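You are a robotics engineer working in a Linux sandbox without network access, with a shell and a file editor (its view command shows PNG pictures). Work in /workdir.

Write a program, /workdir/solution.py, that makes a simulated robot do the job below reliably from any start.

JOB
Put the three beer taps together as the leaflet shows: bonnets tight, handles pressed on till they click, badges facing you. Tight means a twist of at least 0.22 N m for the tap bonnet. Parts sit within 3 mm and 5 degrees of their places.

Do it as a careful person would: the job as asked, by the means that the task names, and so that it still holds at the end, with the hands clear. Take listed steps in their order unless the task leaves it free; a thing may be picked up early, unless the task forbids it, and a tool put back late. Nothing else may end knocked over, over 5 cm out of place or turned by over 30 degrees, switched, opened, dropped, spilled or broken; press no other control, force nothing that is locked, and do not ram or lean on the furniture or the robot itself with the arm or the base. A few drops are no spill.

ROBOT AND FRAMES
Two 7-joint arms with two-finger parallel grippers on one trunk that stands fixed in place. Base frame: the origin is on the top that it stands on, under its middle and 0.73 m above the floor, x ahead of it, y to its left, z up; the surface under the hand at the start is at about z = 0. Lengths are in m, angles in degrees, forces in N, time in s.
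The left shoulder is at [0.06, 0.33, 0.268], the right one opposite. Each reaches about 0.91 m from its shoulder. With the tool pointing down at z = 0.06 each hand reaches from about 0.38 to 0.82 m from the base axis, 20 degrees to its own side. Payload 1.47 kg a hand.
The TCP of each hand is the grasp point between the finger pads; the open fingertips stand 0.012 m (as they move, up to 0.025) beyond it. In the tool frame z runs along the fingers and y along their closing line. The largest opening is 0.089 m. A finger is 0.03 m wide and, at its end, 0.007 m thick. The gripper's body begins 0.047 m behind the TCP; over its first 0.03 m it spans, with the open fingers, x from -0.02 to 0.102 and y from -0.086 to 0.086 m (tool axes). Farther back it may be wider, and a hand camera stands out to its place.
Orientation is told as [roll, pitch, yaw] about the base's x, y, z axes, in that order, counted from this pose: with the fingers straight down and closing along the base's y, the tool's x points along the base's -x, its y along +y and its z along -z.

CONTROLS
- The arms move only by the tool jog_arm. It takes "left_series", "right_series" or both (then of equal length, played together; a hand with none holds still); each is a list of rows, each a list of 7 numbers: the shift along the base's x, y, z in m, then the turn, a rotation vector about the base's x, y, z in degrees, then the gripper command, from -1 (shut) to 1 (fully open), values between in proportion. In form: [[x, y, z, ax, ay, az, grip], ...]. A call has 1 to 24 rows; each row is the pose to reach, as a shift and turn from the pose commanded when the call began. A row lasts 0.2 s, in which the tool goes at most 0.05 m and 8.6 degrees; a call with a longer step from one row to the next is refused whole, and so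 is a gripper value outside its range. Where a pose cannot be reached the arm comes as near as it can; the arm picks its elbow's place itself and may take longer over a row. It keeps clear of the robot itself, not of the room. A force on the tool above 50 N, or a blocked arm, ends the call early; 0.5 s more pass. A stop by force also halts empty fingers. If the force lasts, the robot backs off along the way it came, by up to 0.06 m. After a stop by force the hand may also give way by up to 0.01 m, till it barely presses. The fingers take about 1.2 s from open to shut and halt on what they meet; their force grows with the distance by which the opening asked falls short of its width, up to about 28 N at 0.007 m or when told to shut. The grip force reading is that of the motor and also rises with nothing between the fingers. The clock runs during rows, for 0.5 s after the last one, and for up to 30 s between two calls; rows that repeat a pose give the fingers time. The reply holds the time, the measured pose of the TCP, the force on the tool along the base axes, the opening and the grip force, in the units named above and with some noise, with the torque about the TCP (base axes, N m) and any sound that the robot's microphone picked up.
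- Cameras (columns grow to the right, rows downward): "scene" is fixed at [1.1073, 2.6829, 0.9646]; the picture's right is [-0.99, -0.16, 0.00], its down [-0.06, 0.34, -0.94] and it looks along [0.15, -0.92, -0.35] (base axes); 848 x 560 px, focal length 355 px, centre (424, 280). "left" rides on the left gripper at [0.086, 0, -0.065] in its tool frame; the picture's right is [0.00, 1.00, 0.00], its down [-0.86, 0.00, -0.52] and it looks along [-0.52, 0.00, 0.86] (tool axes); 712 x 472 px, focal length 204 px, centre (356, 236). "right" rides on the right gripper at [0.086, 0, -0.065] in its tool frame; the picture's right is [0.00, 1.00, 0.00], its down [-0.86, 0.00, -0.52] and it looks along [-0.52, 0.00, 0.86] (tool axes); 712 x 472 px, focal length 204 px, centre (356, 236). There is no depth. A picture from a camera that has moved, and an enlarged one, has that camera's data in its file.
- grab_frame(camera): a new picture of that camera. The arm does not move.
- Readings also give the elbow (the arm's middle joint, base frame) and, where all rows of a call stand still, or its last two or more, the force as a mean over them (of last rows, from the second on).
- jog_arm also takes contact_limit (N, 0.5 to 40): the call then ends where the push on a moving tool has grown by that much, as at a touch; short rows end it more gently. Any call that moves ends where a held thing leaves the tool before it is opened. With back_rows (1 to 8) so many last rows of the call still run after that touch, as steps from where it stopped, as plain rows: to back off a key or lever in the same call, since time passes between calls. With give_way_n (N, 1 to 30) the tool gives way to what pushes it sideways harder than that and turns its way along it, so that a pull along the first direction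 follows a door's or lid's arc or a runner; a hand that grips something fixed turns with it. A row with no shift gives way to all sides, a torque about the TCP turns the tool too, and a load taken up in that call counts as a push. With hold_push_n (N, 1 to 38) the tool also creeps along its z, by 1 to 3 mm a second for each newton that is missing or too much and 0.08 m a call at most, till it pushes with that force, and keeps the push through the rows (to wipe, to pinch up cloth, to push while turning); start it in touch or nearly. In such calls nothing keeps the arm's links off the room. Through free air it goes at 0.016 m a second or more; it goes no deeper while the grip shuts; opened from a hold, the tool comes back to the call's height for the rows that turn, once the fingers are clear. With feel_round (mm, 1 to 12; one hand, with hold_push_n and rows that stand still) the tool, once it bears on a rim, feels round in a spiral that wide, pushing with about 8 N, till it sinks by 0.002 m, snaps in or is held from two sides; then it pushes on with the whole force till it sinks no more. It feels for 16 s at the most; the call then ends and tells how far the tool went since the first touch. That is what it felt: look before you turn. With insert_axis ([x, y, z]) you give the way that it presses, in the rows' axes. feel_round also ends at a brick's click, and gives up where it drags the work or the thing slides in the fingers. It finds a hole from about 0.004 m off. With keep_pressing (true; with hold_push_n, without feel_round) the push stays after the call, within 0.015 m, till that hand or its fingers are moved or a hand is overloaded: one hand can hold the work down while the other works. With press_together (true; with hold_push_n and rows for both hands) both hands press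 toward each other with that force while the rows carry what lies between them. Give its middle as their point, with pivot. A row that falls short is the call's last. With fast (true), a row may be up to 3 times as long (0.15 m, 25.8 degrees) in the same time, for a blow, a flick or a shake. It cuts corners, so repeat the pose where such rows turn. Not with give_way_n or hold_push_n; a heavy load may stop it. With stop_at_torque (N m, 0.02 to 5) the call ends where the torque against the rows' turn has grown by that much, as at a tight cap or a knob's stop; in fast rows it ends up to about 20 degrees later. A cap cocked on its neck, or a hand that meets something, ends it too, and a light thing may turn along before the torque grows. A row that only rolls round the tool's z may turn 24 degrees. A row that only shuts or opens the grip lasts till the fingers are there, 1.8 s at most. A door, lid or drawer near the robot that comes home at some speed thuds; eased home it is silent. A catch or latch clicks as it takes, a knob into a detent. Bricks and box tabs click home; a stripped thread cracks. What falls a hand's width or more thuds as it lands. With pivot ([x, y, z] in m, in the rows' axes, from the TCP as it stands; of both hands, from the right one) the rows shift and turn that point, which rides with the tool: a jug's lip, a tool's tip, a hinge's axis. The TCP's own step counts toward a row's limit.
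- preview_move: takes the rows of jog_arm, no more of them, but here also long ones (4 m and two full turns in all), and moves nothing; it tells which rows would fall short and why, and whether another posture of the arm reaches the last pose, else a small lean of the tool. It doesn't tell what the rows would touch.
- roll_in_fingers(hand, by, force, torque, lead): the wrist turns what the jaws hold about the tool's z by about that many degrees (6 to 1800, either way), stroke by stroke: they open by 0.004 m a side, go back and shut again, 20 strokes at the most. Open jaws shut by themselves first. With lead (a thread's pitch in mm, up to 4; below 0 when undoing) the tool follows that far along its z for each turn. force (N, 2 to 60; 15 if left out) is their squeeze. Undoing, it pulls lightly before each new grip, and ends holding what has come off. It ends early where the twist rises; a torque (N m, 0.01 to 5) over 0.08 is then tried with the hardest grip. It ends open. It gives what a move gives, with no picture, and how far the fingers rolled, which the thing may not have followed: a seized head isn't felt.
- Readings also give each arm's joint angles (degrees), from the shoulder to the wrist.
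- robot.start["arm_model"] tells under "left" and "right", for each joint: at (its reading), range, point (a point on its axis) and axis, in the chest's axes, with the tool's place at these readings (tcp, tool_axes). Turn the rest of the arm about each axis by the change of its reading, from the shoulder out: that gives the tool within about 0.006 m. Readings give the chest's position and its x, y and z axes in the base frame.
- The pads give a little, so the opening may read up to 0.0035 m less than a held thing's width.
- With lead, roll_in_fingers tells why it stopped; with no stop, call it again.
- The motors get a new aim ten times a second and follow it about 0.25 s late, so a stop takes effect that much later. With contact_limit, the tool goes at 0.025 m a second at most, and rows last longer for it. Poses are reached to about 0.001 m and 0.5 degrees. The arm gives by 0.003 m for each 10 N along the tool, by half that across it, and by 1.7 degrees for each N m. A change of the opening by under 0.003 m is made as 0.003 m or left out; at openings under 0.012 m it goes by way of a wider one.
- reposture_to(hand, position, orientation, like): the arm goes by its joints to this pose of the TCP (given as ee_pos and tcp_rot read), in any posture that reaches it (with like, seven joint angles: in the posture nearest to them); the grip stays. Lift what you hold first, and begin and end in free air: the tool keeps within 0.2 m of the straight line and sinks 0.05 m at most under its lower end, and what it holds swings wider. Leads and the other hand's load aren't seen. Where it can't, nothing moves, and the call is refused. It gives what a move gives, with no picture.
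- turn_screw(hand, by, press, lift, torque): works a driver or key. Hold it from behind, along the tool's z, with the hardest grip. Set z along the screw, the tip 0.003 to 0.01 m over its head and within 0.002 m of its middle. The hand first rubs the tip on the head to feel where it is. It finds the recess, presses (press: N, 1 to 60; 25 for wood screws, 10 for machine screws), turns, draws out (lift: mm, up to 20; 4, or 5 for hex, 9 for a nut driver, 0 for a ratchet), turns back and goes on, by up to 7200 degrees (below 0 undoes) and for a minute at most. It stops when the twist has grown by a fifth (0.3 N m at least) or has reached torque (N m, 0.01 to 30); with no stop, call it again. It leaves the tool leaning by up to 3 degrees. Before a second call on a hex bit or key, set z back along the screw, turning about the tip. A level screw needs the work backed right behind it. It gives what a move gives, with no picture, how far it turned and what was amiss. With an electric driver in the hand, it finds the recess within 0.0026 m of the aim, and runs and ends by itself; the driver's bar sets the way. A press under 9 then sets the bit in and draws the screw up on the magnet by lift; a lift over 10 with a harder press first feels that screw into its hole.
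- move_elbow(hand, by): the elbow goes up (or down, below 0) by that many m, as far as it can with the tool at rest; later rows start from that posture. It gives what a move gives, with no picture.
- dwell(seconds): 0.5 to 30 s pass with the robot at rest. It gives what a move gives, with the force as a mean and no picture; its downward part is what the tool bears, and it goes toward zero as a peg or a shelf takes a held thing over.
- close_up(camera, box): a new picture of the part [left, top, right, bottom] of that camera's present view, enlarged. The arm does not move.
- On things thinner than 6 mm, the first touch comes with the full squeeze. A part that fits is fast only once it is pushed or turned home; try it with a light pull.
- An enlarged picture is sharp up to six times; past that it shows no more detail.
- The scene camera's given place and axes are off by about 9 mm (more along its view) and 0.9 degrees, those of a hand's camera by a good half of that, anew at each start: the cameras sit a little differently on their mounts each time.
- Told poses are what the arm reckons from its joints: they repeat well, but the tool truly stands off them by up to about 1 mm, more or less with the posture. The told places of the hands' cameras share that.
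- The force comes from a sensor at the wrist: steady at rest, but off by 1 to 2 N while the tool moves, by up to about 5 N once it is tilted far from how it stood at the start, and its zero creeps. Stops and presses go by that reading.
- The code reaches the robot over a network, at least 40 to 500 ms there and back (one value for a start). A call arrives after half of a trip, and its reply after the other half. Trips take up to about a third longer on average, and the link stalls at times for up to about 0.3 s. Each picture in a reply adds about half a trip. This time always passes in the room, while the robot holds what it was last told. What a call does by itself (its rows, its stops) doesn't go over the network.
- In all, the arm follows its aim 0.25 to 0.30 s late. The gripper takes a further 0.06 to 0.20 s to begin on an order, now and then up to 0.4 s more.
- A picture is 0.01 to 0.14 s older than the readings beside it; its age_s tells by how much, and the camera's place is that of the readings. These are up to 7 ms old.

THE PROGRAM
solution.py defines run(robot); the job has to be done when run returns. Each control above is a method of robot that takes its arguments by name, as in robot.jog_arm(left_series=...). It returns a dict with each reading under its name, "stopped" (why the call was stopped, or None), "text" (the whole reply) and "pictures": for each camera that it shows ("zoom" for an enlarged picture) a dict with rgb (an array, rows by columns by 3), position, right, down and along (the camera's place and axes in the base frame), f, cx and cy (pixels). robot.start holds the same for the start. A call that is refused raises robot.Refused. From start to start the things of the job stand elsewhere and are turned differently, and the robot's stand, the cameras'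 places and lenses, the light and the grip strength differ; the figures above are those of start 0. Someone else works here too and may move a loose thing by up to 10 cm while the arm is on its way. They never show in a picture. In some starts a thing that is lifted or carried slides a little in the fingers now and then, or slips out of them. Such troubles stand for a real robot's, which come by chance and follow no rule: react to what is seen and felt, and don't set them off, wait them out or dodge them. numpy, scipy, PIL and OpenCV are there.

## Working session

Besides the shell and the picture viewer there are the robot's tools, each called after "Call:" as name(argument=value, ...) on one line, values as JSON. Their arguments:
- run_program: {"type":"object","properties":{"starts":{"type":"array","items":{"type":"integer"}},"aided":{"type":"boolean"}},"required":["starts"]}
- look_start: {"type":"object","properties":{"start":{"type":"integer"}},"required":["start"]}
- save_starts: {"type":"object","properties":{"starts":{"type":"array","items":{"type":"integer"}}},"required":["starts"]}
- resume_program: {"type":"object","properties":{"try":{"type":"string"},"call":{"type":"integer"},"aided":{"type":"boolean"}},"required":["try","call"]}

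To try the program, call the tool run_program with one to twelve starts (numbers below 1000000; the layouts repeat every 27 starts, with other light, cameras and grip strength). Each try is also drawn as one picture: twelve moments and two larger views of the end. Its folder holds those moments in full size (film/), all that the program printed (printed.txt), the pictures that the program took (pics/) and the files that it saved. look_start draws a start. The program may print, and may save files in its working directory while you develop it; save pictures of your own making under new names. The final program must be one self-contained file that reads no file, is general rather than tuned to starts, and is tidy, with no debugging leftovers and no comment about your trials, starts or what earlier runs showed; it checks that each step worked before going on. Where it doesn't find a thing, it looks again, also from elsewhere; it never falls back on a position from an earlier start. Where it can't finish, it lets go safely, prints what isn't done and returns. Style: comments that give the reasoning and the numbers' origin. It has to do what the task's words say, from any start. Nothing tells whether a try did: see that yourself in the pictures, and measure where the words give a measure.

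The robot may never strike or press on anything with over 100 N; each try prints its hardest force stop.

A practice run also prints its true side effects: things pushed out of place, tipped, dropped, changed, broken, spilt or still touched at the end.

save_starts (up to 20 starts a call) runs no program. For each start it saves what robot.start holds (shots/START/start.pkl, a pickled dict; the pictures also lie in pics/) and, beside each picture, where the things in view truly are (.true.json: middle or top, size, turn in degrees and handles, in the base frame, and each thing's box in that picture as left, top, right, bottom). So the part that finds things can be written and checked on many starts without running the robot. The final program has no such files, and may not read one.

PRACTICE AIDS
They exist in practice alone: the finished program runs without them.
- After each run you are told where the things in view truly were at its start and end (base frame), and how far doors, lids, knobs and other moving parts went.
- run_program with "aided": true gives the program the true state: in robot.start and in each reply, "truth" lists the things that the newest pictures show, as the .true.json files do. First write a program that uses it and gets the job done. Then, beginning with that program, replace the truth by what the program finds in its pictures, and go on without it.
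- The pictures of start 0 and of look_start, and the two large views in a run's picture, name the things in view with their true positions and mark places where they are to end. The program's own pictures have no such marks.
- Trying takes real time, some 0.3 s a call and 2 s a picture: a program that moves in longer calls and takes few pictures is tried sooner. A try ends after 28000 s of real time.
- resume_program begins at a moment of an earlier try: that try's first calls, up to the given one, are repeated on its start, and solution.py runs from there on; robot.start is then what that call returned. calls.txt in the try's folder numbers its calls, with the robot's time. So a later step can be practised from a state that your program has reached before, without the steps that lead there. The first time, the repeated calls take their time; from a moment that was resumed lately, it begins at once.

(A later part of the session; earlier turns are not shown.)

Call:
run_program(starts=[0,7,11,15,28,29,31,33,35,39,41,43], aided=true)

```text
start 0: the program ran to its end; ended at 1575 s after 904 calls; force stops 0; side effects: none; picture: runs/032_start0/film.png
truly, at the start (base frame, m): tap piston middle [0.196, 0.294, 0.047], turned 73.0 degrees; red seal middle [0.258, 0.275, 0.013], turned 73.0 degrees; brass collar middle [0.304, 0.822, 0.014], turned 92.0 degrees; teal badge middle [0.411, 0.732, 0.048], turned 84.0 degrees; tap piston middle [0.212, 0.346, 0.047], turned 73.0 degrees; red seal middle [0.274, 0.328, 0.013], turned 73.0 degrees; brass collar middle [0.303, 0.877, 0.014], turned 92.0 degrees; orange badge middle [0.392, 0.553, 0.048], turned 84.0 degrees; tap piston middle [0.227, 0.399, 0.047], turned 73.0 degrees; red seal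 middle [0.29, 0.38, 0.013], turned 73.0 degrees; brass collar middle [0.301, 0.932, 0.014], turned 92.0 degrees; purple badge middle [0.401, 0.642, 0.048], turned 84.0 degrees; tap bonnet middle [0.316, 0.252, 0.019], turned 73.0 degrees; teal tap handle middle [0.237, 0.875, 0.049], turned 92.0 degrees; tap bonnet middle [0.333, 0.31, 0.019], turned 73.0 degrees; orange tap handle middle [0.235, 0.93, 0.049], turned 92.0 degrees
truly, at the end (base frame, m): tap piston middle [0.26, 0.731, 0.114], turned 104.0 degrees; red seal middle [0.26, 0.731, 0.11], turned 104.0 degrees; brass collar middle [0.26, 0.73, 0.124], turned 57.0 degrees; teal badge middle [0.19, 0.549, 0.14], turned 90.0 degrees; tap piston middle [0.26, 0.64, 0.114], turned 82.0 degrees; red seal middle [0.261, 0.64, 0.11], turned 88.0 degrees; brass collar middle [0.26, 0.64, 0.124], turned 71.0 degrees; orange badge middle [0.19, 0.641, 0.14], turned 90.0 degrees; tap piston middle [0.26, 0.55, 0.114], turned 66.0 degrees; red seal middle [0.259, 0.55, 0.11], turned 74.0 degrees; brass collar middle [0.26, 0.55, 0.124], turned 52.0 degrees; purple badge middle [0.19, 0.73, 0.14], turned 90.0 degrees; tap bonnet middle [0.26, 0.73, 0.108], turned 109.0 degrees; teal tap handle middle [0.261, 0.55, 0.172], turned 35.0 degrees; tap bonnet middle [0.26, 0.64, 0.107], turned 134.0 degrees; orange tap handle middle [0.261, 0.64, 0.172], turned 33.0 degrees
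5] moved [0.25 0.94 0.58] tilt 0 0.59
   print 60 46.0
last look badge [ 0.73 -0.04  0.  ] 0.57
grip badge yaw -96 lean 0 0.0081 0.008 27.7 [ 0.7 -0.6  0.2] [-30.9, -0.5, -2.9, 142.1, -0.3, 38.3, 50.2]
     truth-minus-belief [-1.1  -0.55 -5.25] tilt 0
down badge depth 11.2 of 16.3 [-0.1 -0.2  0.7]
seated at [0.04 0.87 5.  ] [-1.2 -1.6 21. ] 3
check badge [-0.56  0.52  1.05] tilt 2.8 0.67
===== badge middle 1488.3
check badge [-0.28  0.96  0.78] tilt 0.1 0.74
   print 60 42.0
===== badge right 1496.2
located badge purple [401.73 641.85   7.99] moved [ 0.46  0.18 -0.62] tilt 0 0.64
   print 60 50.5
last look badge [0.2  0.04 0.  ] 0.58
grip badge yaw -96 lean 0 0.0081 0.008 28.0 [ 1.   0.  -0.2] [-37.8, 10.2, -4.6, 128.9, 0.9, 40.8, 41.1]
     truth-minus-belief [-1.12 -0.57 -0.09] tilt 0
down badge depth 0.1 of 16.2 [-0.2  0.1  0.5]
seated at [0.98 0.87 0.21] [ 0.4 -1.   3.9] 3
check badge [0.52 0.65 0.12] tilt 0.2 0.69
   print 60 51.0
All three taps are put together.
real time 1983

start 7: the program ran to its end; ended at 1173 s after 848 calls; force stops 0; side effects: none; picture: runs/032_start7/film.png
truly, at the start (base frame, m): tap piston middle [0.206, 0.297, 0.047], turned 87.0 degrees; red seal middle [0.271, 0.294, 0.013], turned 87.0 degrees; brass collar middle [0.415, 0.868, 0.014], turned 94.0 degrees; teal badge middle [0.365, 0.716, 0.048], turned 92.0 degrees; tap piston middle [0.209, 0.352, 0.047], turned 87.0 degrees; red seal middle [0.274, 0.349, 0.013], turned 87.0 degrees; brass collar middle [0.411, 0.922, 0.014], turned 94.0 degrees; orange badge middle [0.371, 0.536, 0.048], turned 92.0 degrees; tap piston middle [0.212, 0.407, 0.047], turned 87.0 degrees; red seal middle [0.277, 0.404, 0.013], turned 87.0 degrees; purple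 badge middle [0.368, 0.626, 0.048], turned 92.0 degrees; tap bonnet middle [0.333, 0.286, 0.019], turned 87.0 degrees; teal tap handle middle [0.345, 0.918, 0.049], turned 94.0 degrees; tap bonnet middle [0.336, 0.346, 0.019], turned 87.0 degrees; orange tap handle middle [0.341, 0.972, 0.049], turned 94.0 degrees; tap bonnet middle [0.339, 0.406, 0.019], turned 87.0 degrees
truly, at the end (base frame, m): tap piston middle [0.26, 0.73, 0.114], turned 115.0 degrees; red seal middle [0.26, 0.73, 0.11], turned 107.0 degrees; brass collar middle [0.26, 0.73, 0.124], turned 73.0 degrees; teal badge middle [0.19, 0.55, 0.14], turned 90.0 degrees; tap piston middle [0.26, 0.64, 0.114], turned 95.0 degrees; red seal middle [0.261, 0.64, 0.11], turned 97.0 degrees; brass collar middle [0.261, 0.64, 0.124], turned 65.0 degrees; orange badge middle [0.19, 0.64, 0.14], turned 90.0 degrees; tap piston middle [0.261, 0.55, 0.114], turned 75.0 degrees; red seal middle [0.261, 0.55, 0.11], turned 83.0 degrees; purple badge middle [0.19, 0.729, 0.14], turned 90.0 degrees; tap bonnet middle [0.26, 0.64, 0.108], turned 128.0 degrees; teal tap handle middle [0.262, 0.551, 0.172], turned 45.0 degrees; tap bonnet middle [0.26, 0.73, 0.108], turned 110.0 degrees; orange tap handle middle [0.26, 0.641, 0.172], turned 43.0 degrees; tap bonnet middle [0.26, 0.55, 0.108], turned 51.0 degrees
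e middle 1064.1
located badge orange [370.71 535.75   8.6 ] moved [ 0.62 -0.46 -0.72] tilt 0 0.66
   print 60 55.5
last look badge [-0.48 -0.16  0.  ] 0.60
grip badge yaw -88 lean 0 0.0081 0.008 24.6 [ 0.3 -0.3 -0.6] [-31.0, -4.9, -2.5, 147.3, -0.7, 37.8, 58.5]
     truth-minus-belief [-0.04  0.15  0.1 ] tilt 0
down badge depth 16.2 of 16.6 [ 0.   0.  -0.2]
seated at [ 0.34  0.17 -0.34] [-0.8 -1.6  4.8] 3
check badge [-0.1   0.08  0.63] tilt 0.2 0.72
   print 60 41.0
===== badge right 1117.9
located badge purple [366.98 625.96   8.83] moved [-0.34 -0.21 -0.7 ] tilt 0 0.58
   print 60 44.0
last look badge [ 0.27 -0.11  0.  ] 0.73
grip badge yaw -88 lean 0 0.0081 0.008 27.5 [ 0.   0.1 -0.8] [-46.7, 4.2, 2.7, 136.5, -0.2, 39.3, 48.4]
     truth-minus-belief [ 0.88  0.21 -0.63] tilt 0
down badge depth 16.3 of 16.5 [-0.1  0.4  0.1]
seated at [ 0.17 -0.09  0.24] [-0.4 -1.4  5.8] 3
check badge [ 0.19 -1.28 -0.02] tilt 0.2 0.67
   print 60 54.5
All three taps are put together.
real time 1616

start 11: the program ran to its end; ended at 1474 s after 837 calls; force stops 0; side effects: none; picture: runs/032_start11/film.png
truly, at the start (base frame, m): tap piston middle [0.263, 0.28, 0.047], turned 109.0 degrees; red seal middle [0.325, 0.302, 0.013], turned 109.0 degrees; brass collar middle [0.325, 0.824, 0.014], turned 90.0 degrees; teal badge middle [0.396, 0.729, 0.048], turned 81.0 degrees; tap piston middle [0.245, 0.332, 0.047], turned 109.0 degrees; red seal middle [0.307, 0.354, 0.013], turned 109.0 degrees; brass collar middle [0.325, 0.879, 0.014], turned 90.0 degrees; orange badge middle [0.369, 0.551, 0.048], turned 81.0 degrees; tap piston middle [0.228, 0.385, 0.047], turned 109.0 degrees; red seal middle [0.289, 0.406, 0.013], turned 109.0 degrees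; brass collar middle [0.325, 0.934, 0.014], turned 90.0 degrees; purple badge middle [0.382, 0.64, 0.048], turned 81.0 degrees; tap bonnet middle [0.385, 0.316, 0.019], turned 109.0 degrees; teal tap handle middle [0.259, 0.879, 0.049], turned 90.0 degrees; tap bonnet middle [0.366, 0.374, 0.019], turned 109.0 degrees; orange tap handle middle [0.259, 0.934, 0.049], turned 90.0 degrees
truly, at the end (base frame, m): tap piston middle [0.261, 0.55, 0.114], turned 138.0 degrees; red seal middle [0.261, 0.551, 0.11], turned 131.0 degrees; brass collar middle [0.261, 0.73, 0.124], turned 73.0 degrees; teal badge middle [0.19, 0.55, 0.14], turned 90.0 degrees; tap piston middle [0.261, 0.64, 0.114], turned 123.0 degrees; red seal middle [0.261, 0.64, 0.11], turned 108.0 degrees; brass collar middle [0.261, 0.64, 0.124], turned 74.0 degrees; orange badge middle [0.19, 0.64, 0.14], turned 90.0 degrees; tap piston middle [0.261, 0.73, 0.113], turned 106.0 degrees; red seal middle [0.261, 0.73, 0.109], turned 105.0 degrees; brass collar middle [0.261, 0.55, 0.124], turned 52.0 degrees; purple badge middle [0.19, 0.73, 0.14], turned 90.0 degrees; tap bonnet middle [0.26, 0.55, 0.108], turned 141.0 degrees; teal tap handle middle [0.261, 0.551, 0.172], turned 28.0 degrees; tap bonnet middle [0.26, 0.64, 0.107], turned 150.0 degrees; orange tap handle middle [0.261, 0.641, 0.172], turned 33.0 degrees

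===== badge middle 1325.6
located badge orange [368.44 551.51   9.37] moved [-0.27  0.24  0.34] tilt 0 0.64
   print 60 68.0
last look badge [ 0.16 -0.09  0.  ] 0.75
grip badge yaw -99 lean 0 0.008 0.008 23.0 [-0.3  0.5  0.5] [-33.1, -3.9, -2.5, 145.9, -0.5, 38.1, 45.8]
     truth-minus-belief [-0.06 -0.99 -2.37] tilt 1
down badge depth 14.7 of 16.5 [-0.1 -0.4  0.9]
seated at [0.7  0.27 1.7 ] [-1.7 -2.6 20.1] 3
check badge [-0.08  0.26  0.26] tilt 0.2 0.84
   print 60 84.0
===== badge right 1394.8
located badge purple [381.86 640.45   9.  ] moved [-0.48  0.05 -0.3 ] tilt 0 0.76
   print 60 75.0
last look badge [ 0.03 -0.11  0.  ] 0.75
grip badge yaw -99 lean 0 0.008 0.008 27.9 [-0.5  0.4  0.1] [-43.9, 7.6, 0.0, 132.3, -0.2, 40.0, 37.1]
     truth-minus-belief [-0.6  -0.06 -3.7 ] tilt 0
down badge depth 13.6 of 16.6 [0.9 0.4 0.6]
seated at [0.59 0.29 3.05] [-0.5 -2.  20.7] 3
check badge [-1.85  0.01  0.15] tilt 1.2 0.55
   print 60 24.0
All three taps are put together.
real time 1884

start 15: the program ran to its end; ended at 1366 s after 895 calls; force stops 0; side effects: none; picture: runs/032_start15/film.png
truly, at the start (base frame, m): tap piston middle [0.171, 0.327, 0.047], turned 87.0 degrees; red seal middle [0.236, 0.323, 0.013], turned 87.0 degrees; brass collar middle [0.277, 0.859, 0.014], turned 100.0 degrees; teal badge middle [0.373, 0.805, 0.048], turned 94.0 degrees; tap piston middle [0.174, 0.382, 0.047], turned 87.0 degrees; red seal middle [0.239, 0.378, 0.013], turned 87.0 degrees; brass collar middle [0.267, 0.913, 0.014], turned 100.0 degrees; orange badge middle [0.387, 0.625, 0.048], turned 94.0 degrees; tap piston middle [0.177, 0.437, 0.047], turned 87.0 degrees; red seal middle [0.242, 0.433, 0.013], turned 87.0 degrees; brass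 collar middle [0.257, 0.967, 0.014], turned 100.0 degrees; purple badge middle [0.38, 0.715, 0.048], turned 94.0 degrees; tap bonnet middle [0.297, 0.315, 0.019], turned 87.0 degrees; teal tap handle middle [0.202, 0.901, 0.049], turned 100.0 degrees; tap bonnet middle [0.301, 0.375, 0.019], turned 87.0 degrees; orange tap handle middle [0.192, 0.955, 0.049], turned 100.0 degrees
truly, at the end (base frame, m): tap piston middle [0.26, 0.73, 0.114], turned 104.0 degrees; red seal middle [0.26, 0.73, 0.11], turned 104.0 degrees; brass collar middle [0.26, 0.73, 0.124], turned 63.0 degrees; teal badge middle [0.19, 0.55, 0.14], turned 90.0 degrees; tap piston middle [0.26, 0.64, 0.114], turned 78.0 degrees; red seal middle [0.26, 0.64, 0.11], turned 85.0 degrees; brass collar middle [0.26, 0.64, 0.124], turned 74.0 degrees; orange badge middle [0.19, 0.641, 0.14], turned 90.0 degrees; tap piston middle [0.26, 0.55, 0.114], turned 63.0 degrees; red seal middle [0.26, 0.55, 0.11], turned 82.0 degrees; purple badge middle [0.19, 0.73, 0.14], turned 90.0 degrees; tap bonnet middle [0.26, 0.73, 0.107], turned 108.0 degrees; teal tap handle middle [0.26, 0.55, 0.172], turned 40.0 degrees; tap bonnet middle [0.26, 0.64, 0.108], turned 140.0 degrees; orange tap handle middle [0.26, 0.64, 0.172], turned 38.0 degrees; tap bonnet middle [0.26, 0.55, 0.108], turned 33.0 degrees
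===== badge middle 1244.0
located badge orange [386.41 625.01   7.84] moved [-0.05 -0.17 -0.21] tilt 0 0.64
   print 60 73.0
last look badge [-0.17 -0.06  0.  ] 0.76
grip badge yaw -86 lean 0 0.0081 0.008 27.9 [-0.4  0.1  0.9] [-41.1, 6.6, -1.0, 133.6, 0.3, 39.9, 52.1]
     truth-minus-belief [0.12 0.97 0.06] tilt 0
down badge depth 16.3 of 16.4 [-0.1 -0.1 -0.1]
seated at [ 0.63 -0.03 -0.15] [-0.9 -2.6  5.6] 3
check badge [0.12 0.27 0.14] tilt 0.2 0.83
   print 60 62.0
===== badge right 1300.5
located badge purple [379.27 714.91   7.42] moved [-0.27 -0.11 -0.84] tilt 0 0.63
   print 60 61.5
last look badge [ 0.08 -0.28  0.  ] 0.67
grip badge yaw -86 lean 0 0.0081 0.008 27.8 [-0.3 -0.2  0.6] [-56.0, 16.4, 6.0, 120.2, -3.0, 43.6, 46.4]
     truth-minus-belief [-0.3  -0.49 -1.42] tilt 0
down badge depth 14.3 of 16.2 [-0.1  0.1  0.5]
seated at [0.35 0.57 1.87] [-0.5 -2.5 20.8] 3
check badge [-0.11  0.48  0.52] tilt 0.0 0.65
   print 60 65.0
All three taps are put together.
real time 1826

start 28: the program ran to its end; ended at 1735 s after 942 calls; force stops 0; side effects: none; picture: runs/032_start28/film.png
truly, at the start (base frame, m): tap piston middle [0.221, 0.345, 0.047], turned 82.0 degrees; red seal middle [0.286, 0.336, 0.013], turned 82.0 degrees; brass collar middle [0.291, 0.834, 0.014], turned 92.0 degrees; teal badge middle [0.357, 0.728, 0.048], turned 90.0 degrees; tap piston middle [0.229, 0.399, 0.047], turned 82.0 degrees; red seal middle [0.293, 0.39, 0.013], turned 82.0 degrees; brass collar middle [0.289, 0.889, 0.014], turned 92.0 degrees; orange badge middle [0.357, 0.548, 0.048], turned 90.0 degrees; tap piston middle [0.237, 0.454, 0.047], turned 82.0 degrees; red seal middle [0.301, 0.445, 0.013], turned 82.0 degrees; brass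 collar middle [0.287, 0.944, 0.014], turned 92.0 degrees; purple badge middle [0.357, 0.638, 0.048], turned 90.0 degrees; tap bonnet middle [0.346, 0.322, 0.019], turned 82.0 degrees; teal tap handle middle [0.223, 0.886, 0.049], turned 92.0 degrees; tap bonnet middle [0.355, 0.382, 0.019], turned 82.0 degrees; orange tap handle middle [0.221, 0.941, 0.049], turned 92.0 degrees
truly, at the end (base frame, m): red seal middle [0.318, 0.664, 0.005], turned -51.0 degrees; teal badge middle [0.19, 0.551, 0.14], turned 90.0 degrees; orange badge middle [0.19, 0.641, 0.14], turned 90.0 degrees; purple badge middle [0.357, 0.638, 0.048], turned 91.0 degrees; tap bonnet middle [0.346, 0.322, 0.019], turned 82.0 degrees; teal tap handle middle [0.261, 0.55, 0.172], turned 34.0 degrees; tap bonnet middle [0.26, 0.64, 0.108], turned 46.0 degrees; orange tap handle middle [0.26, 0.641, 0.172], turned 31.0 degrees; tap bonnet middle [0.26, 0.55, 0.108], turned -12.0 degrees; leaflet middle [0.049, 0.679, 0.133], turned 83.0 degrees; teal t-shirt middle [0.295, -0.132, 0.026], its own corners (two of the hem, then the upper outer ends) [[0.35, -0.109, 0.006], [0.325, -0.156, 0.002], [0.286, -0.098, 0.001], [0.297, -0.278, 0.007]], the middle of its top edge [0.256, -0.17, 0.002], 21% lying open; badge rest middle [0.357, 0.638, 0.01], turned 90.0 degrees; handle board middle [0.256, 0.887, 0.009], turned 92.0 degrees; regatta trophy middle [-0.15, 0.842, 0.429], turned 90.0 degrees; piston board middle [0.293, 0.39, 0.009], turned 82.0 degrees; folded teal t-shirt middle [0.305, -0.467, 0.031], turned 91.0 degrees
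4] tilt 0 0.57
   print 60 59.0
last look badge [-0.18 -0.34  0.  ] 0.55
grip badge yaw -90 lean 0 0.0081 0.008 27.4 [-0.2  0.8 -0.7] [-45.8, 16.2, -7.9, 120.5, 3.5, 43.8, 34.4]
     truth-minus-belief [0.3  0.72 0.49] tilt 0
down badge depth 1.6 of 16.6 [0.2 0.  0.1]
seated at [ 0.17 -0.01  0.01] [-0.9 -1.9  6.9] 2
check badge [0.57 0.46 0.45] tilt 0.3 0.69
   print 60 52.0
===== badge middle 1648.9
located badge orange [357.19 548.99   8.46] moved [-0.07  0.33  0.23] tilt 0 0.55
   print 60 71.0
last look badge [ 0.16 -0.05  0.  ] 0.46
grip badge yaw -90 lean 0 0.0081 0.008 28.3 [-0.1  0.7 -0.7] [-35.0, -5.6, -1.4, 148.1, 0.0, 37.6, 53.4]
     truth-minus-belief [-0.3  -0.77 -4.66] tilt 1
down badge depth 11.3 of 16.4 [ 0.2 -0.2  0.9]
seated at [0.32 0.68 5.02] [-0.6 -3.7 20.1] 2
check badge [0.18 0.58 0.22] tilt 0.4 0.62
   print 60 65.0
Not done: seal of the right tap, bonnet of the right tap, collar of the right tap, handle of the right tap, badge of the right tap
real time 2163

start 29: the program ran to its end; ended at 1239 s after 875 calls; force stops 0; side effects: none; picture: runs/032_start29/film.png
truly, at the start (base frame, m): tap piston middle [0.211, 0.348, 0.047], turned 70.0 degrees; red seal middle [0.273, 0.326, 0.013], turned 70.0 degrees; brass collar middle [0.336, 0.854, 0.014], turned 98.0 degrees; teal badge middle [0.426, 0.74, 0.048], turned 88.0 degrees; tap piston middle [0.23, 0.4, 0.047], turned 70.0 degrees; red seal middle [0.291, 0.378, 0.013], turned 70.0 degrees; brass collar middle [0.328, 0.908, 0.014], turned 98.0 degrees; orange badge middle [0.42, 0.56, 0.048], turned 88.0 degrees; tap piston middle [0.248, 0.451, 0.047], turned 70.0 degrees; red seal middle [0.31, 0.429, 0.013], turned 70.0 degrees; brass collar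 middle [0.32, 0.963, 0.014], turned 98.0 degrees; purple badge middle [0.423, 0.65, 0.048], turned 88.0 degrees; tap bonnet middle [0.329, 0.3, 0.019], turned 70.0 degrees; teal tap handle middle [0.263, 0.899, 0.049], turned 98.0 degrees; tap bonnet middle [0.35, 0.357, 0.019], turned 70.0 degrees; orange tap handle middle [0.255, 0.953, 0.049], turned 98.0 degrees
truly, at the end (base frame, m): tap piston middle [0.26, 0.73, 0.114], turned 77.0 degrees; red seal middle [0.26, 0.73, 0.11], turned 85.0 degrees; brass collar middle [0.26, 0.73, 0.124], turned 65.0 degrees; teal badge middle [0.19, 0.55, 0.14], turned 90.0 degrees; tap piston middle [0.26, 0.641, 0.114], turned 63.0 degrees; red seal middle [0.261, 0.641, 0.11], turned 74.0 degrees; brass collar middle [0.261, 0.64, 0.124], turned 64.0 degrees; orange badge middle [0.19, 0.64, 0.14], turned 91.0 degrees; tap piston middle [0.26, 0.55, 0.113], turned 50.0 degrees; red seal middle [0.26, 0.55, 0.11], turned 64.0 degrees; brass collar middle [0.26, 0.55, 0.124], turned 46.0 degrees; purple badge middle [0.19, 0.73, 0.14], turned 90.0 degrees; tap bonnet middle [0.26, 0.73, 0.107], turned 93.0 degrees; teal tap handle middle [0.261, 0.55, 0.172], turned 43.0 degrees; tap bonnet middle [0.26, 0.64, 0.107], turned 19.0 degrees; orange tap handle middle [0.26, 0.641, 0.172], turned 41.0 degrees
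===== badge middle 1128.7
located badge orange [420.11 560.61   7.49] moved [-0.28 -0.57 -0.44] tilt 0 0.77
   print 60 48.0
last look badge [-0.25 -0.18  0.  ] 0.81
grip badge yaw -92 lean 0 0.0081 0.008 27.6 [0.1 0.1 0. ] [-28.1, 4.6, -4.6, 136.3, 0.7, 39.1, 54.6]
     truth-minus-belief [ 0.55 -0.66  0.61] tilt 1
down badge depth 16.0 of 16.2 [0.  0.3 1. ]
seated at [-0.35 -0.15  0.19] [-1.  -1.1  6.7] 3
check badge [-0.61  0.07  0.49] tilt 0.1 0.66
   print 60 52.0
===== badge right 1184.3
located badge purple [423.01 650.7    7.89] moved [-0.25 -0.43 -0.2 ] tilt 0 0.62
   print 60 51.0
last look badge [-0.18  0.1   0.  ] 0.85
grip badge yaw -92 lean 0 0.0081 0.008 28.0 [-0.3 -0.3  0.1] [-43.2, 13.7, 1.8, 124.0, -0.5, 42.3, 47.4]
     truth-minus-belief [ 0.38 -0.42  0.11] tilt 0
down badge depth 15.9 of 16.2 [-0.3 -0.2  0.5]
seated at [0.7  0.47 0.32] [-1.2 -2.2  6. ] 3
check badge [-0.53 -0.21 -0.2 ] tilt 0.3 0.63
   print 60 51.5
All three taps are put together.
real time 1703

start 31: the program ran to its end; ended at 1363 s after 869 calls; force stops 0; side effects: none; picture: runs/032_start31/film.png
truly, at the start (base frame, m): tap piston middle [0.231, 0.307, 0.047], turned 70.0 degrees; red seal middle [0.292, 0.285, 0.013], turned 70.0 degrees; teal badge middle [0.371, 0.702, 0.048], turned 82.0 degrees; tap piston middle [0.249, 0.359, 0.047], turned 70.0 degrees; red seal middle [0.31, 0.337, 0.013], turned 70.0 degrees; brass collar middle [0.391, 0.903, 0.014], turned 96.0 degrees; orange badge middle [0.348, 0.523, 0.048], turned 82.0 degrees; tap piston middle [0.268, 0.411, 0.047], turned 70.0 degrees; red seal middle [0.329, 0.389, 0.013], turned 70.0 degrees; purple badge middle [0.36, 0.612, 0.048], turned 82.0 degrees; tap bonnet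 middle [0.348, 0.259, 0.019], turned 70.0 degrees; teal tap handle middle [0.325, 0.895, 0.049], turned 96.0 degrees; tap bonnet middle [0.369, 0.316, 0.019], turned 70.0 degrees; orange tap handle middle [0.319, 0.95, 0.049], turned 96.0 degrees; tap bonnet middle [0.389, 0.373, 0.019], turned 70.0 degrees; purple tap handle middle [0.332, 0.841, 0.049], turned 96.0 degrees
truly, at the end (base frame, m): tap piston middle [0.26, 0.73, 0.114], turned 94.0 degrees; red seal middle [0.261, 0.731, 0.11], turned 97.0 degrees; brass collar middle [0.261, 0.73, 0.124], turned 70.0 degrees; teal badge middle [0.19, 0.55, 0.14], turned 90.0 degrees; tap piston middle [0.26, 0.639, 0.114], turned 59.0 degrees; red seal middle [0.26, 0.64, 0.11], turned 73.0 degrees; brass collar middle [0.26, 0.64, 0.124], turned 67.0 degrees; orange badge middle [0.19, 0.64, 0.14], turned 90.0 degrees; tap piston middle [0.26, 0.55, 0.114], turned 65.0 degrees; red seal middle [0.26, 0.55, 0.11], turned 72.0 degrees; brass collar middle [0.26, 0.551, 0.124], turned 48.0 degrees; purple badge middle [0.19, 0.73, 0.14], turned 90.0 degrees; tap bonnet middle [0.26, 0.73, 0.108], turned 91.0 degrees; teal tap handle middle [0.26, 0.55, 0.172], turned 31.0 degrees; tap bonnet middle [0.26, 0.64, 0.108], turned 32.0 degrees; orange tap handle middle [0.26, 0.639, 0.172], turned 44.0 degrees
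7.0
===== badge middle 1226.2
located badge orange [347.53 522.05   8.88] moved [ 0.09 -0.04 -1.1 ] tilt 0 0.69
   print 60 55.5
last look badge [0.22 0.13 0.  ] 0.70
grip badge yaw -98 lean 0 0.0079 0.008 28.5 [-0.8 -0.4  0.7] [-24.7, -10.0, -9.4, 152.4, -2.3, 37.8, 50.1]
     truth-minus-belief [-0.58  0.38 -0.68] tilt 0
down badge depth 16.7 of 16.5 [0.  0.  0.1]
seated at [ 0.37  0.38 -0.07] [-0.7 -2.1  5.8] 3
check badge [0.01 0.47 0.43] tilt 0.1 0.82
   print 60 45.0
===== badge right 1293.6
located badge purple [359.44 611.37   9.19] moved [ 0.13  0.15 -0.73] tilt 0 0.53
   print 60 55.0
last look badge [0.12 0.03 0.  ] 0.63
grip badge yaw -98 lean 0 0.0079 0.008 27.8 [-0.8 -0.2  1.3] [-33.8, 1.4, -9.4, 139.7, 0.4, 38.9, 38.7]
     truth-minus-belief [-0.18  1.83 -2.19] tilt 1
down badge depth 14.3 of 16.3 [ 0.2 -1.   0.9]
seated at [ 0.3  -0.76  1.96] [-1.  -4.1 20.2] 3
check badge [0.31 0.09 0.67] tilt 0.1 0.73
   print 60 44.5
All three taps are put together.
real time 1790

start 33: the program ran to its end; ended at 1247 s after 855 calls; force stops 0; side effects: none; picture: runs/032_start33/film.png
truly, at the start (base frame, m): tap piston middle [0.237, 0.284, 0.047], turned 105.0 degrees; red seal middle [0.299, 0.302, 0.013], turned 105.0 degrees; brass collar middle [0.358, 0.823, 0.014], turned 74.0 degrees; teal badge middle [0.368, 0.727, 0.048], turned 97.0 degrees; tap piston middle [0.222, 0.337, 0.047], turned 105.0 degrees; red seal middle [0.285, 0.355, 0.013], turned 105.0 degrees; brass collar middle [0.373, 0.876, 0.014], turned 74.0 degrees; orange badge middle [0.388, 0.548, 0.048], turned 97.0 degrees; tap piston middle [0.207, 0.39, 0.047], turned 105.0 degrees; red seal middle [0.27, 0.408, 0.013], turned 105.0 degrees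; purple badge middle [0.378, 0.638, 0.048], turned 97.0 degrees; tap bonnet middle [0.36, 0.313, 0.019], turned 105.0 degrees; teal tap handle middle [0.309, 0.894, 0.049], turned 74.0 degrees; tap bonnet middle [0.344, 0.371, 0.019], turned 105.0 degrees; orange tap handle middle [0.324, 0.947, 0.049], turned 74.0 degrees; tap bonnet middle [0.328, 0.429, 0.019], turned 105.0 degrees
truly, at the end (base frame, m): tap piston middle [0.261, 0.55, 0.114], turned 135.0 degrees; red seal middle [0.261, 0.55, 0.11], turned 128.0 degrees; brass collar middle [0.261, 0.73, 0.124], turned 91.0 degrees; teal badge middle [0.19, 0.55, 0.14], turned 90.0 degrees; tap piston middle [0.26, 0.64, 0.113], turned 116.0 degrees; red seal middle [0.261, 0.64, 0.11], turned 112.0 degrees; brass collar middle [0.26, 0.64, 0.124], turned 74.0 degrees; orange badge middle [0.19, 0.64, 0.14], turned 90.0 degrees; tap piston middle [0.261, 0.73, 0.114], turned 104.0 degrees; red seal middle [0.261, 0.73, 0.11], turned 99.0 degrees; brass collar middle [0.261, 0.55, 0.124], turned 43.0 degrees; purple badge middle [0.19, 0.73, 0.14], turned 90.0 degrees; tap bonnet middle [0.26, 0.55, 0.108], turned 126.0 degrees; teal tap handle middle [0.261, 0.55, 0.172], turned 23.0 degrees; tap bonnet middle [0.26, 0.64, 0.107], turned 130.0 degrees; orange tap handle middle [0.261, 0.641, 0.172], turned 22.0 degrees
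== badge middle 1129.2
located badge orange [387.82 548.42   8.62] moved [-0.07  0.34 -0.09] tilt 0 0.67
   print 60 64.0
last look badge [0.01 0.04 0.  ] 0.70
grip badge yaw -84 lean 0 0.0081 0.008 28.0 [ 0.2  0.  -0.2] [-35.1, -1.2, 1.5, 143.2, -0.1, 38.0, 62.9]
     truth-minus-belief [-0.14  0.08  0.58] tilt 0
down badge depth 16.5 of 16.6 [-0.6 -0.2  0.2]
seated at [ 0.58  0.59 -0.51] [-0.7 -0.8  4.3] 3
check badge [-0.62  0.35  0.29] tilt 0.5 0.65
   print 60 56.0
===== badge right 1184.1
located badge purple [377.67 637.78   8.27] moved [ 0.05  0.12 -0.33] tilt 0 0.52
   print 60 57.0
last look badge [-0.2  -0.17  0.  ] 0.69
grip badge yaw -84 lean 0 0.0081 0.008 28.2 [0.3 0.  0.4] [-50.8, 6.8, 6.7, 133.3, -1.2, 39.9, 53.2]
     truth-minus-belief [ 0.52  0.11 -1.27] tilt 0
down badge depth 14.9 of 16.6 [-0.1  0.1  1. ]
seated at [ 0.04 -0.02  1.74] [ 0.6 -1.2 20.7] 3
check badge [-0.2  -0.41  0.58] tilt 0.1 0.64
   print 60 61.5
All three taps are put together.
real time 1720

start 35: the program ran to its end; ended at 1330 s after 951 calls; force stops 0; side effects: none; picture: runs/032_start35/film.png
truly, at the start (base frame, m): tap piston middle [0.184, 0.347, 0.047], turned 62.0 degrees; red seal middle [0.241, 0.316, 0.013], turned 62.0 degrees; teal badge middle [0.37, 0.732, 0.048], turned 88.0 degrees; tap piston middle [0.209, 0.395, 0.047], turned 62.0 degrees; red seal middle [0.267, 0.365, 0.013], turned 62.0 degrees; brass collar middle [0.377, 0.913, 0.014], turned 96.0 degrees; orange badge middle [0.363, 0.552, 0.048], turned 88.0 degrees; tap piston middle [0.235, 0.444, 0.047], turned 62.0 degrees; red seal middle [0.293, 0.413, 0.013], turned 62.0 degrees; purple badge middle [0.367, 0.642, 0.048], turned 88.0 degrees; tap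 bonnet middle [0.293, 0.282, 0.019], turned 62.0 degrees; teal tap handle middle [0.311, 0.906, 0.049], turned 96.0 degrees; tap bonnet middle [0.322, 0.336, 0.019], turned 62.0 degrees; orange tap handle middle [0.305, 0.961, 0.049], turned 96.0 degrees; tap bonnet middle [0.35, 0.389, 0.019], turned 62.0 degrees; purple tap handle middle [0.317, 0.851, 0.049], turned 96.0 degrees
truly, at the end (base frame, m): tap piston middle [0.26, 0.73, 0.114], turned 71.0 degrees; red seal middle [0.261, 0.73, 0.11], turned 81.0 degrees; brass collar middle [0.261, 0.73, 0.124], turned 69.0 degrees; teal badge middle [0.19, 0.55, 0.14], turned 90.0 degrees; tap piston middle [0.261, 0.64, 0.114], turned 40.0 degrees; brass collar middle [0.261, 0.641, 0.124], turned 65.0 degrees; orange badge middle [0.19, 0.64, 0.14], turned 90.0 degrees; brass collar middle [0.26, 0.551, 0.124], turned 45.0 degrees; purple badge middle [0.19, 0.73, 0.14], turned 90.0 degrees; tap bonnet middle [0.26, 0.73, 0.108], turned 78.0 degrees; teal tap handle middle [0.261, 0.551, 0.172], turned 45.0 degrees; tap bonnet middle [0.26, 0.64, 0.107], turned 44.0 degrees; orange tap handle middle [0.261, 0.64, 0.172], turned 43.0 degrees; purple tap handle middle [0.261, 0.73, 0.172], turned 48.0 degrees; leaflet middle [0.064, 0.721, 0.133], turned 89.0 degrees; regatta trophy middle [-0.15, 0.842, 0.429], turned 90.0 degrees
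===== badge middle 1206.5
located badge orange [362.78 552.51   8.44] moved [-0.03  0.44  0.51] tilt 0 0.49
   print 60 80.0
last look badge [-0.21 -0.11  0.  ] 0.65
grip badge yaw -92 lean 0 0.008 0.008 28.0 [-0.5  0.1  0.2] [-24.0, -4.7, -12.5, 147.1, -1.8, 37.3, 52.9]
     truth-minus-belief [ 0.08 -0.43 -0.34] tilt 0
down badge depth -0.3 of 16.4 [-0.2  0.8  0.1]
seated at [-0.15  1.38  0.88] [-0.3 -1.6  9.5] 3
check badge [-0.28 -0.05  0.43] tilt 0.0 0.56
   print 60 84.0
===== badge right 1272.4
located badge purple [366.25 641.78   7.32] moved [-0.07 -0.38 -0.53] tilt 0 0.63
   print 60 80.5
last look badge [-0.04  0.02  0.  ] 0.73
grip badge yaw -92 lean 0 0.008 0.008 27.7 [-0.9  0.2  0.5] [-38.1, 6.1, -7.4, 134.5, 1.2, 39.5, 41.3]
     truth-minus-belief [0.18 0.4  0.58] tilt 0
down badge depth 16.2 of 16.6 [ 0.  -0.2  1.5]
seated at [0.64 0.34 0.38] [-0.6 -1.4  6.3] 3
check badge [0.78 0.63 0.85] tilt 0.0 0.69
   print 60 76.5
All three taps are put together.
real time 1810

start 39: the program ran to its end; ended at 1351 s after 835 calls; force stops 2, the hardest at 69 N; side effects: regatta cup was pushed out of place; picture: runs/032_start39/film.png
truly, at the start (base frame, m): tap piston middle [0.285, 0.331, 0.047], turned 101.0 degrees; red seal middle [0.349, 0.344, 0.013], turned 101.0 degrees; brass collar middle [0.348, 0.821, 0.014], turned 85.0 degrees; teal badge middle [0.352, 0.726, 0.048], turned 107.0 degrees; tap piston middle [0.275, 0.385, 0.047], turned 101.0 degrees; red seal middle [0.338, 0.397, 0.013], turned 101.0 degrees; brass collar middle [0.353, 0.876, 0.014], turned 85.0 degrees; orange badge middle [0.403, 0.554, 0.048], turned 107.0 degrees; tap piston middle [0.264, 0.439, 0.047], turned 101.0 degrees; red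 seal middle [0.328, 0.451, 0.013], turned 101.0 degrees; brass collar middle [0.357, 0.93, 0.014], turned 85.0 degrees; purple badge middle [0.377, 0.64, 0.048], turned 107.0 degrees; tap bonnet middle [0.411, 0.35, 0.019], turned 101.0 degrees; teal tap handle middle [0.287, 0.881, 0.049], turned 85.0 degrees; tap bonnet middle [0.399, 0.41, 0.019], turned 101.0 degrees; orange tap handle middle [0.292, 0.936, 0.049], turned 85.0 degrees
truly, at the end (base frame, m): tap piston middle [0.26, 0.64, 0.114], turned 116.0 degrees; red seal middle [0.26, 0.55, 0.119], turned 109.0 degrees; brass collar middle [0.348, 0.821, 0.014], turned 85.0 degrees; teal badge middle [0.352, 0.726, 0.048], turned 107.0 degrees; tap piston middle [0.26, 0.73, 0.114], turned 102.0 degrees; red seal middle [0.26, 0.64, 0.11], turned 103.0 degrees; brass collar middle [0.352, 0.876, 0.014], turned 85.0 degrees; orange badge middle [0.19, 0.641, 0.14], turned 90.0 degrees; tap piston middle [0.26, 0.549, 0.114], turned 106.0 degrees; red seal middle [0.26, 0.55, 0.11], turned 112.0 degrees; brass collar middle [0.26, 0.64, 0.124], turned 51.0 degrees; purple badge middle [0.377, 0.64, 0.048], turned 107.0 degrees; tap bonnet middle [0.411, 0.35, 0.019], turned 101.0 degrees; teal tap handle middle [0.287, 0.881, 0.049], turned 85.0 degrees; tap bonnet middle [0.399, 0.409, 0.019], turned 101.0 degrees; orange tap handle middle [0.26, 0.641, 0.172], turned 31.0 degrees
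 0.0244 27.9 [ 0.6  0.6 -0.7] [-63.0, 44.5, -8.6, 78.1, 7.0, 58.0, -18.8]
     truth-minus-belief [ 0.49  0.89 -0.48] tilt 0
down handle depth 19.5 of 21.3 [-0.4  0.3  1.4]
seated at [1.07 1.36 0.22] [ 0.1 -1.1 21.4] 1
check handle [ 0.73  0.56 -0.46] tilt 0.0 0.71
===== badge middle 1286.4
located badge orange [402.85 552.81   7.9 ] moved [-0.12 -0.24 -1.29] tilt 0 0.69
   print 60 52.5
last look badge [ 0.01 -0.27  0.  ] 0.65
grip badge yaw -73 lean 0 0.008 0.008 28.1 [ 0.8  0.6 -0.2] [-33.7, 1.4, 0.8, 140.2, -0.1, 38.3, 74.1]
     truth-minus-belief [0.34 0.52 0.4 ] tilt 0
down badge depth 16.8 of 16.5 [0.  0.1 0. ]
seated at [ 0.55  0.32 -0.45] [-0.5 -1.2  5.7] 1
check badge [0.29 0.56 0.03] tilt 0.3 0.62
   print 60 60.0
Not done: seal of the left tap, seal of the right tap, bonnet of the left tap, bonnet of the right tap, collar of the left tap, collar of the right tap, handle of the left tap, handle of the right tap, badge of the left tap, badge of the right tap
real time 1879

start 41: the program ran to its end; ended at 1727 s after 1116 calls; force stops 0; side effects: none; picture: runs/032_start41/film.png
truly, at the start (base frame, m): tap piston middle [0.216, 0.271, 0.047], turned 111.0 degrees; red seal middle [0.277, 0.294, 0.013], turned 111.0 degrees; brass collar middle [0.28, 0.864, 0.014], turned 87.0 degrees; teal badge middle [0.38, 0.784, 0.048], turned 95.0 degrees; tap piston middle [0.197, 0.322, 0.047], turned 111.0 degrees; red seal middle [0.257, 0.345, 0.013], turned 111.0 degrees; brass collar middle [0.283, 0.919, 0.014], turned 87.0 degrees; orange badge middle [0.396, 0.605, 0.048], turned 95.0 degrees; tap piston middle [0.177, 0.373, 0.047], turned 111.0 degrees; red seal middle [0.238, 0.397, 0.013], turned 111.0 degrees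; brass collar middle [0.286, 0.974, 0.014], turned 87.0 degrees; purple badge middle [0.388, 0.695, 0.048], turned 95.0 degrees; tap bonnet middle [0.337, 0.311, 0.019], turned 111.0 degrees; teal tap handle middle [0.217, 0.923, 0.049], turned 87.0 degrees; tap bonnet middle [0.315, 0.367, 0.019], turned 111.0 degrees; orange tap handle middle [0.221, 0.978, 0.049], turned 87.0 degrees
truly, at the end (base frame, m): brass collar middle [0.261, 0.73, 0.124], turned 64.0 degrees; teal badge middle [0.19, 0.549, 0.14], turned 90.0 degrees; brass collar middle [0.261, 0.64, 0.124], turned 62.0 degrees; orange badge middle [0.191, 0.641, 0.14], turned 90.0 degrees; purple badge middle [0.19, 0.729, 0.14], turned 90.0 degrees; tap bonnet middle [0.26, 0.64, 0.108], turned 138.0 degrees; orange tap handle middle [0.261, 0.64, 0.172], turned 25.0 degrees; tap bonnet middle [0.26, 0.73, 0.108], turned 107.0 degrees; purple tap handle middle [0.26, 0.73, 0.172], turned -22.0 degrees; leaflet middle [0.016, 0.64, 0.133], turned 90.0 degrees; regatta trophy middle [-0.15, 0.842, 0.429], turned 90.0 degrees; badge rest middle [0.387, 0.695, 0.01], turned 95.0 degrees; handle board middle [0.25, 0.921, 0.009], turned 87.0 degrees; teal t-shirt middle [0.295, -0.132, 0.026], its own corners (two of the hem, then the upper outer ends) [[0.35, -0.109, 0.006], [0.325, -0.156, 0.002], [0.286, -0.098, 0.001], [0.297, -0.278, 0.007]], the middle of its top edge [0.256, -0.17, 0.002], 21% lying open
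', 387, 694, 8, 0)]
located badge orange [395.99 604.55   7.71] moved [ 0.52 -0.33 -0.53] tilt 0 0.62
   print 60 61.0
last look badge [-0.64 -0.26  0.  ] 0.76
grip badge yaw -85 lean 0 0.0079 0.008 27.7 [-0.5  0.3  0.2] [-35.8, 5.5, -3.3, 134.9, 0.3, 39.8, 55.5]
     truth-minus-belief [-0.12  1.08  0.69] tilt 0
down badge depth 16.0 of 16.3 [ 0.   0.3 -0.1]
seated at [-0.21 -0.41 -0.06] [-1.1 -2.8  6. ] 3
check badge [0.   0.32 0.37] tilt 0.0 0.74
   print 60 60.5
===== badge right 1669.0
located badge purple [387.88 694.04   7.37] moved [ 0.11 -0.4  -0.66] tilt 0 0.68
   print 60 58.0
last look badge [-0.14 -0.04  0.  ] 0.77
grip badge yaw -85 lean 0 0.0079 0.008 27.4 [-0.1  0.3  0.1] [-48.2, 14.5, 0.2, 122.9, -0.2, 42.4, 47.4]
     truth-minus-belief [-0.58  2.09 -4.17] tilt 1
down badge depth 11.5 of 16.0 [ 0.3 -0.6  0.9]
seated at [-0.07 -1.9   4.47] [-1.8 -3.3 20.8] 3
check badge [-0.53 -0.38  0.13] tilt 0.2 0.81
   print 60 63.5
All three taps are put together.
real time 2407

start 43: the program ran to its end; ended at 1169 s after 902 calls; force stops 0; side effects: none; picture: runs/032_start43/film.png
truly, at the start (base frame, m): tap piston middle [0.217, 0.244, 0.047], turned 114.0 degrees; red seal middle [0.277, 0.27, 0.013], turned 114.0 degrees; teal badge middle [0.419, 0.724, 0.048], turned 84.0 degrees; tap piston middle [0.195, 0.294, 0.047], turned 114.0 degrees; red seal middle [0.255, 0.32, 0.013], turned 114.0 degrees; brass collar middle [0.32, 0.891, 0.014], turned 102.0 degrees; orange badge middle [0.4, 0.545, 0.048], turned 84.0 degrees; tap piston middle [0.173, 0.344, 0.047], turned 114.0 degrees; red seal middle [0.233, 0.371, 0.013], turned 114.0 degrees; brass collar middle [0.309, 0.945, 0.014], turned 102.0 degrees;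 purple badge middle [0.409, 0.635, 0.048], turned 84.0 degrees; tap bonnet middle [0.336, 0.29, 0.019], turned 114.0 degrees; teal tap handle middle [0.256, 0.878, 0.049], turned 102.0 degrees; tap bonnet middle [0.312, 0.345, 0.019], turned 114.0 degrees; orange tap handle middle [0.245, 0.932, 0.049], turned 102.0 degrees; tap bonnet middle [0.287, 0.4, 0.019], turned 114.0 degrees
truly, at the end (base frame, m): tap piston middle [0.26, 0.549, 0.114], turned 157.0 degrees; red seal middle [0.26, 0.549, 0.11], turned 143.0 degrees; brass collar middle [0.26, 0.73, 0.124], turned 71.0 degrees; teal badge middle [0.19, 0.551, 0.14], turned 90.0 degrees; tap piston middle [0.26, 0.64, 0.114], turned 143.0 degrees; red seal middle [0.26, 0.64, 0.11], turned 131.0 degrees; brass collar middle [0.26, 0.641, 0.124], turned 67.0 degrees; orange badge middle [0.19, 0.64, 0.14], turned 90.0 degrees; tap piston middle [0.26, 0.73, 0.114], turned 132.0 degrees; red seal middle [0.26, 0.73, 0.11], turned 117.0 degrees; brass collar middle [0.26, 0.55, 0.124], turned 47.0 degrees; purple badge middle [0.19, 0.731, 0.14], turned 90.0 degrees; tap bonnet middle [0.26, 0.55, 0.108], turned 141.0 degrees; teal tap handle middle [0.26, 0.549, 0.172], turned 31.0 degrees; tap bonnet middle [0.26, 0.64, 0.108], turned 144.0 degrees; orange tap handle middle [0.26, 0.641, 0.172], turned 44.0 degrees
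=== badge middle 1061.3
located badge orange [399.69 545.46   9.14] moved [-0.1  -0.06  0.31] tilt 0 0.66
   print 60 63.5
last look badge [-0.19  0.34  0.  ] 0.87
grip badge yaw -96 lean 0 0.0079 0.008 28.4 [ 0.6 -0.3 -0.5] [-27.1, 0.0, -5.3, 141.8, 0.2, 38.0, 51.9]
     truth-minus-belief [-0.2   0.92 -1.14] tilt 0
down badge depth 1.4 of 16.4 [ 0.3 -1.2 -0.2]
seated at [-0.21 -0.73  0.89] [-0.8 -2.5  7.2] 3
check badge [-0.89  0.11  0.48] tilt 0.0 0.78
   print 60 65.0
===== badge right 1113.6
located badge purple [409.04 634.85   8.56] moved [-0.26 -0.24 -0.32] tilt 0 0.81
   print 60 56.5
last look badge [-0.07 -0.29  0.  ] 0.60
grip badge yaw -96 lean 0 0.0079 0.008 25.2 [ 0.9 -0.2 -0.7] [-34.1, 10.4, -7.3, 128.5, 2.1, 41.4, 41.4]
     truth-minus-belief [-0.08 -0.28 -0.06] tilt 0
down badge depth 16.5 of 16.6 [0.1 0.1 1.2]
seated at [0.51 0.23 0.03] [-0.7 -2.4  6.6] 3
check badge [-0.49  0.32  0.24] tilt 0.1 0.78
   print 60 71.0
All three taps are put together.
real time 1651
```

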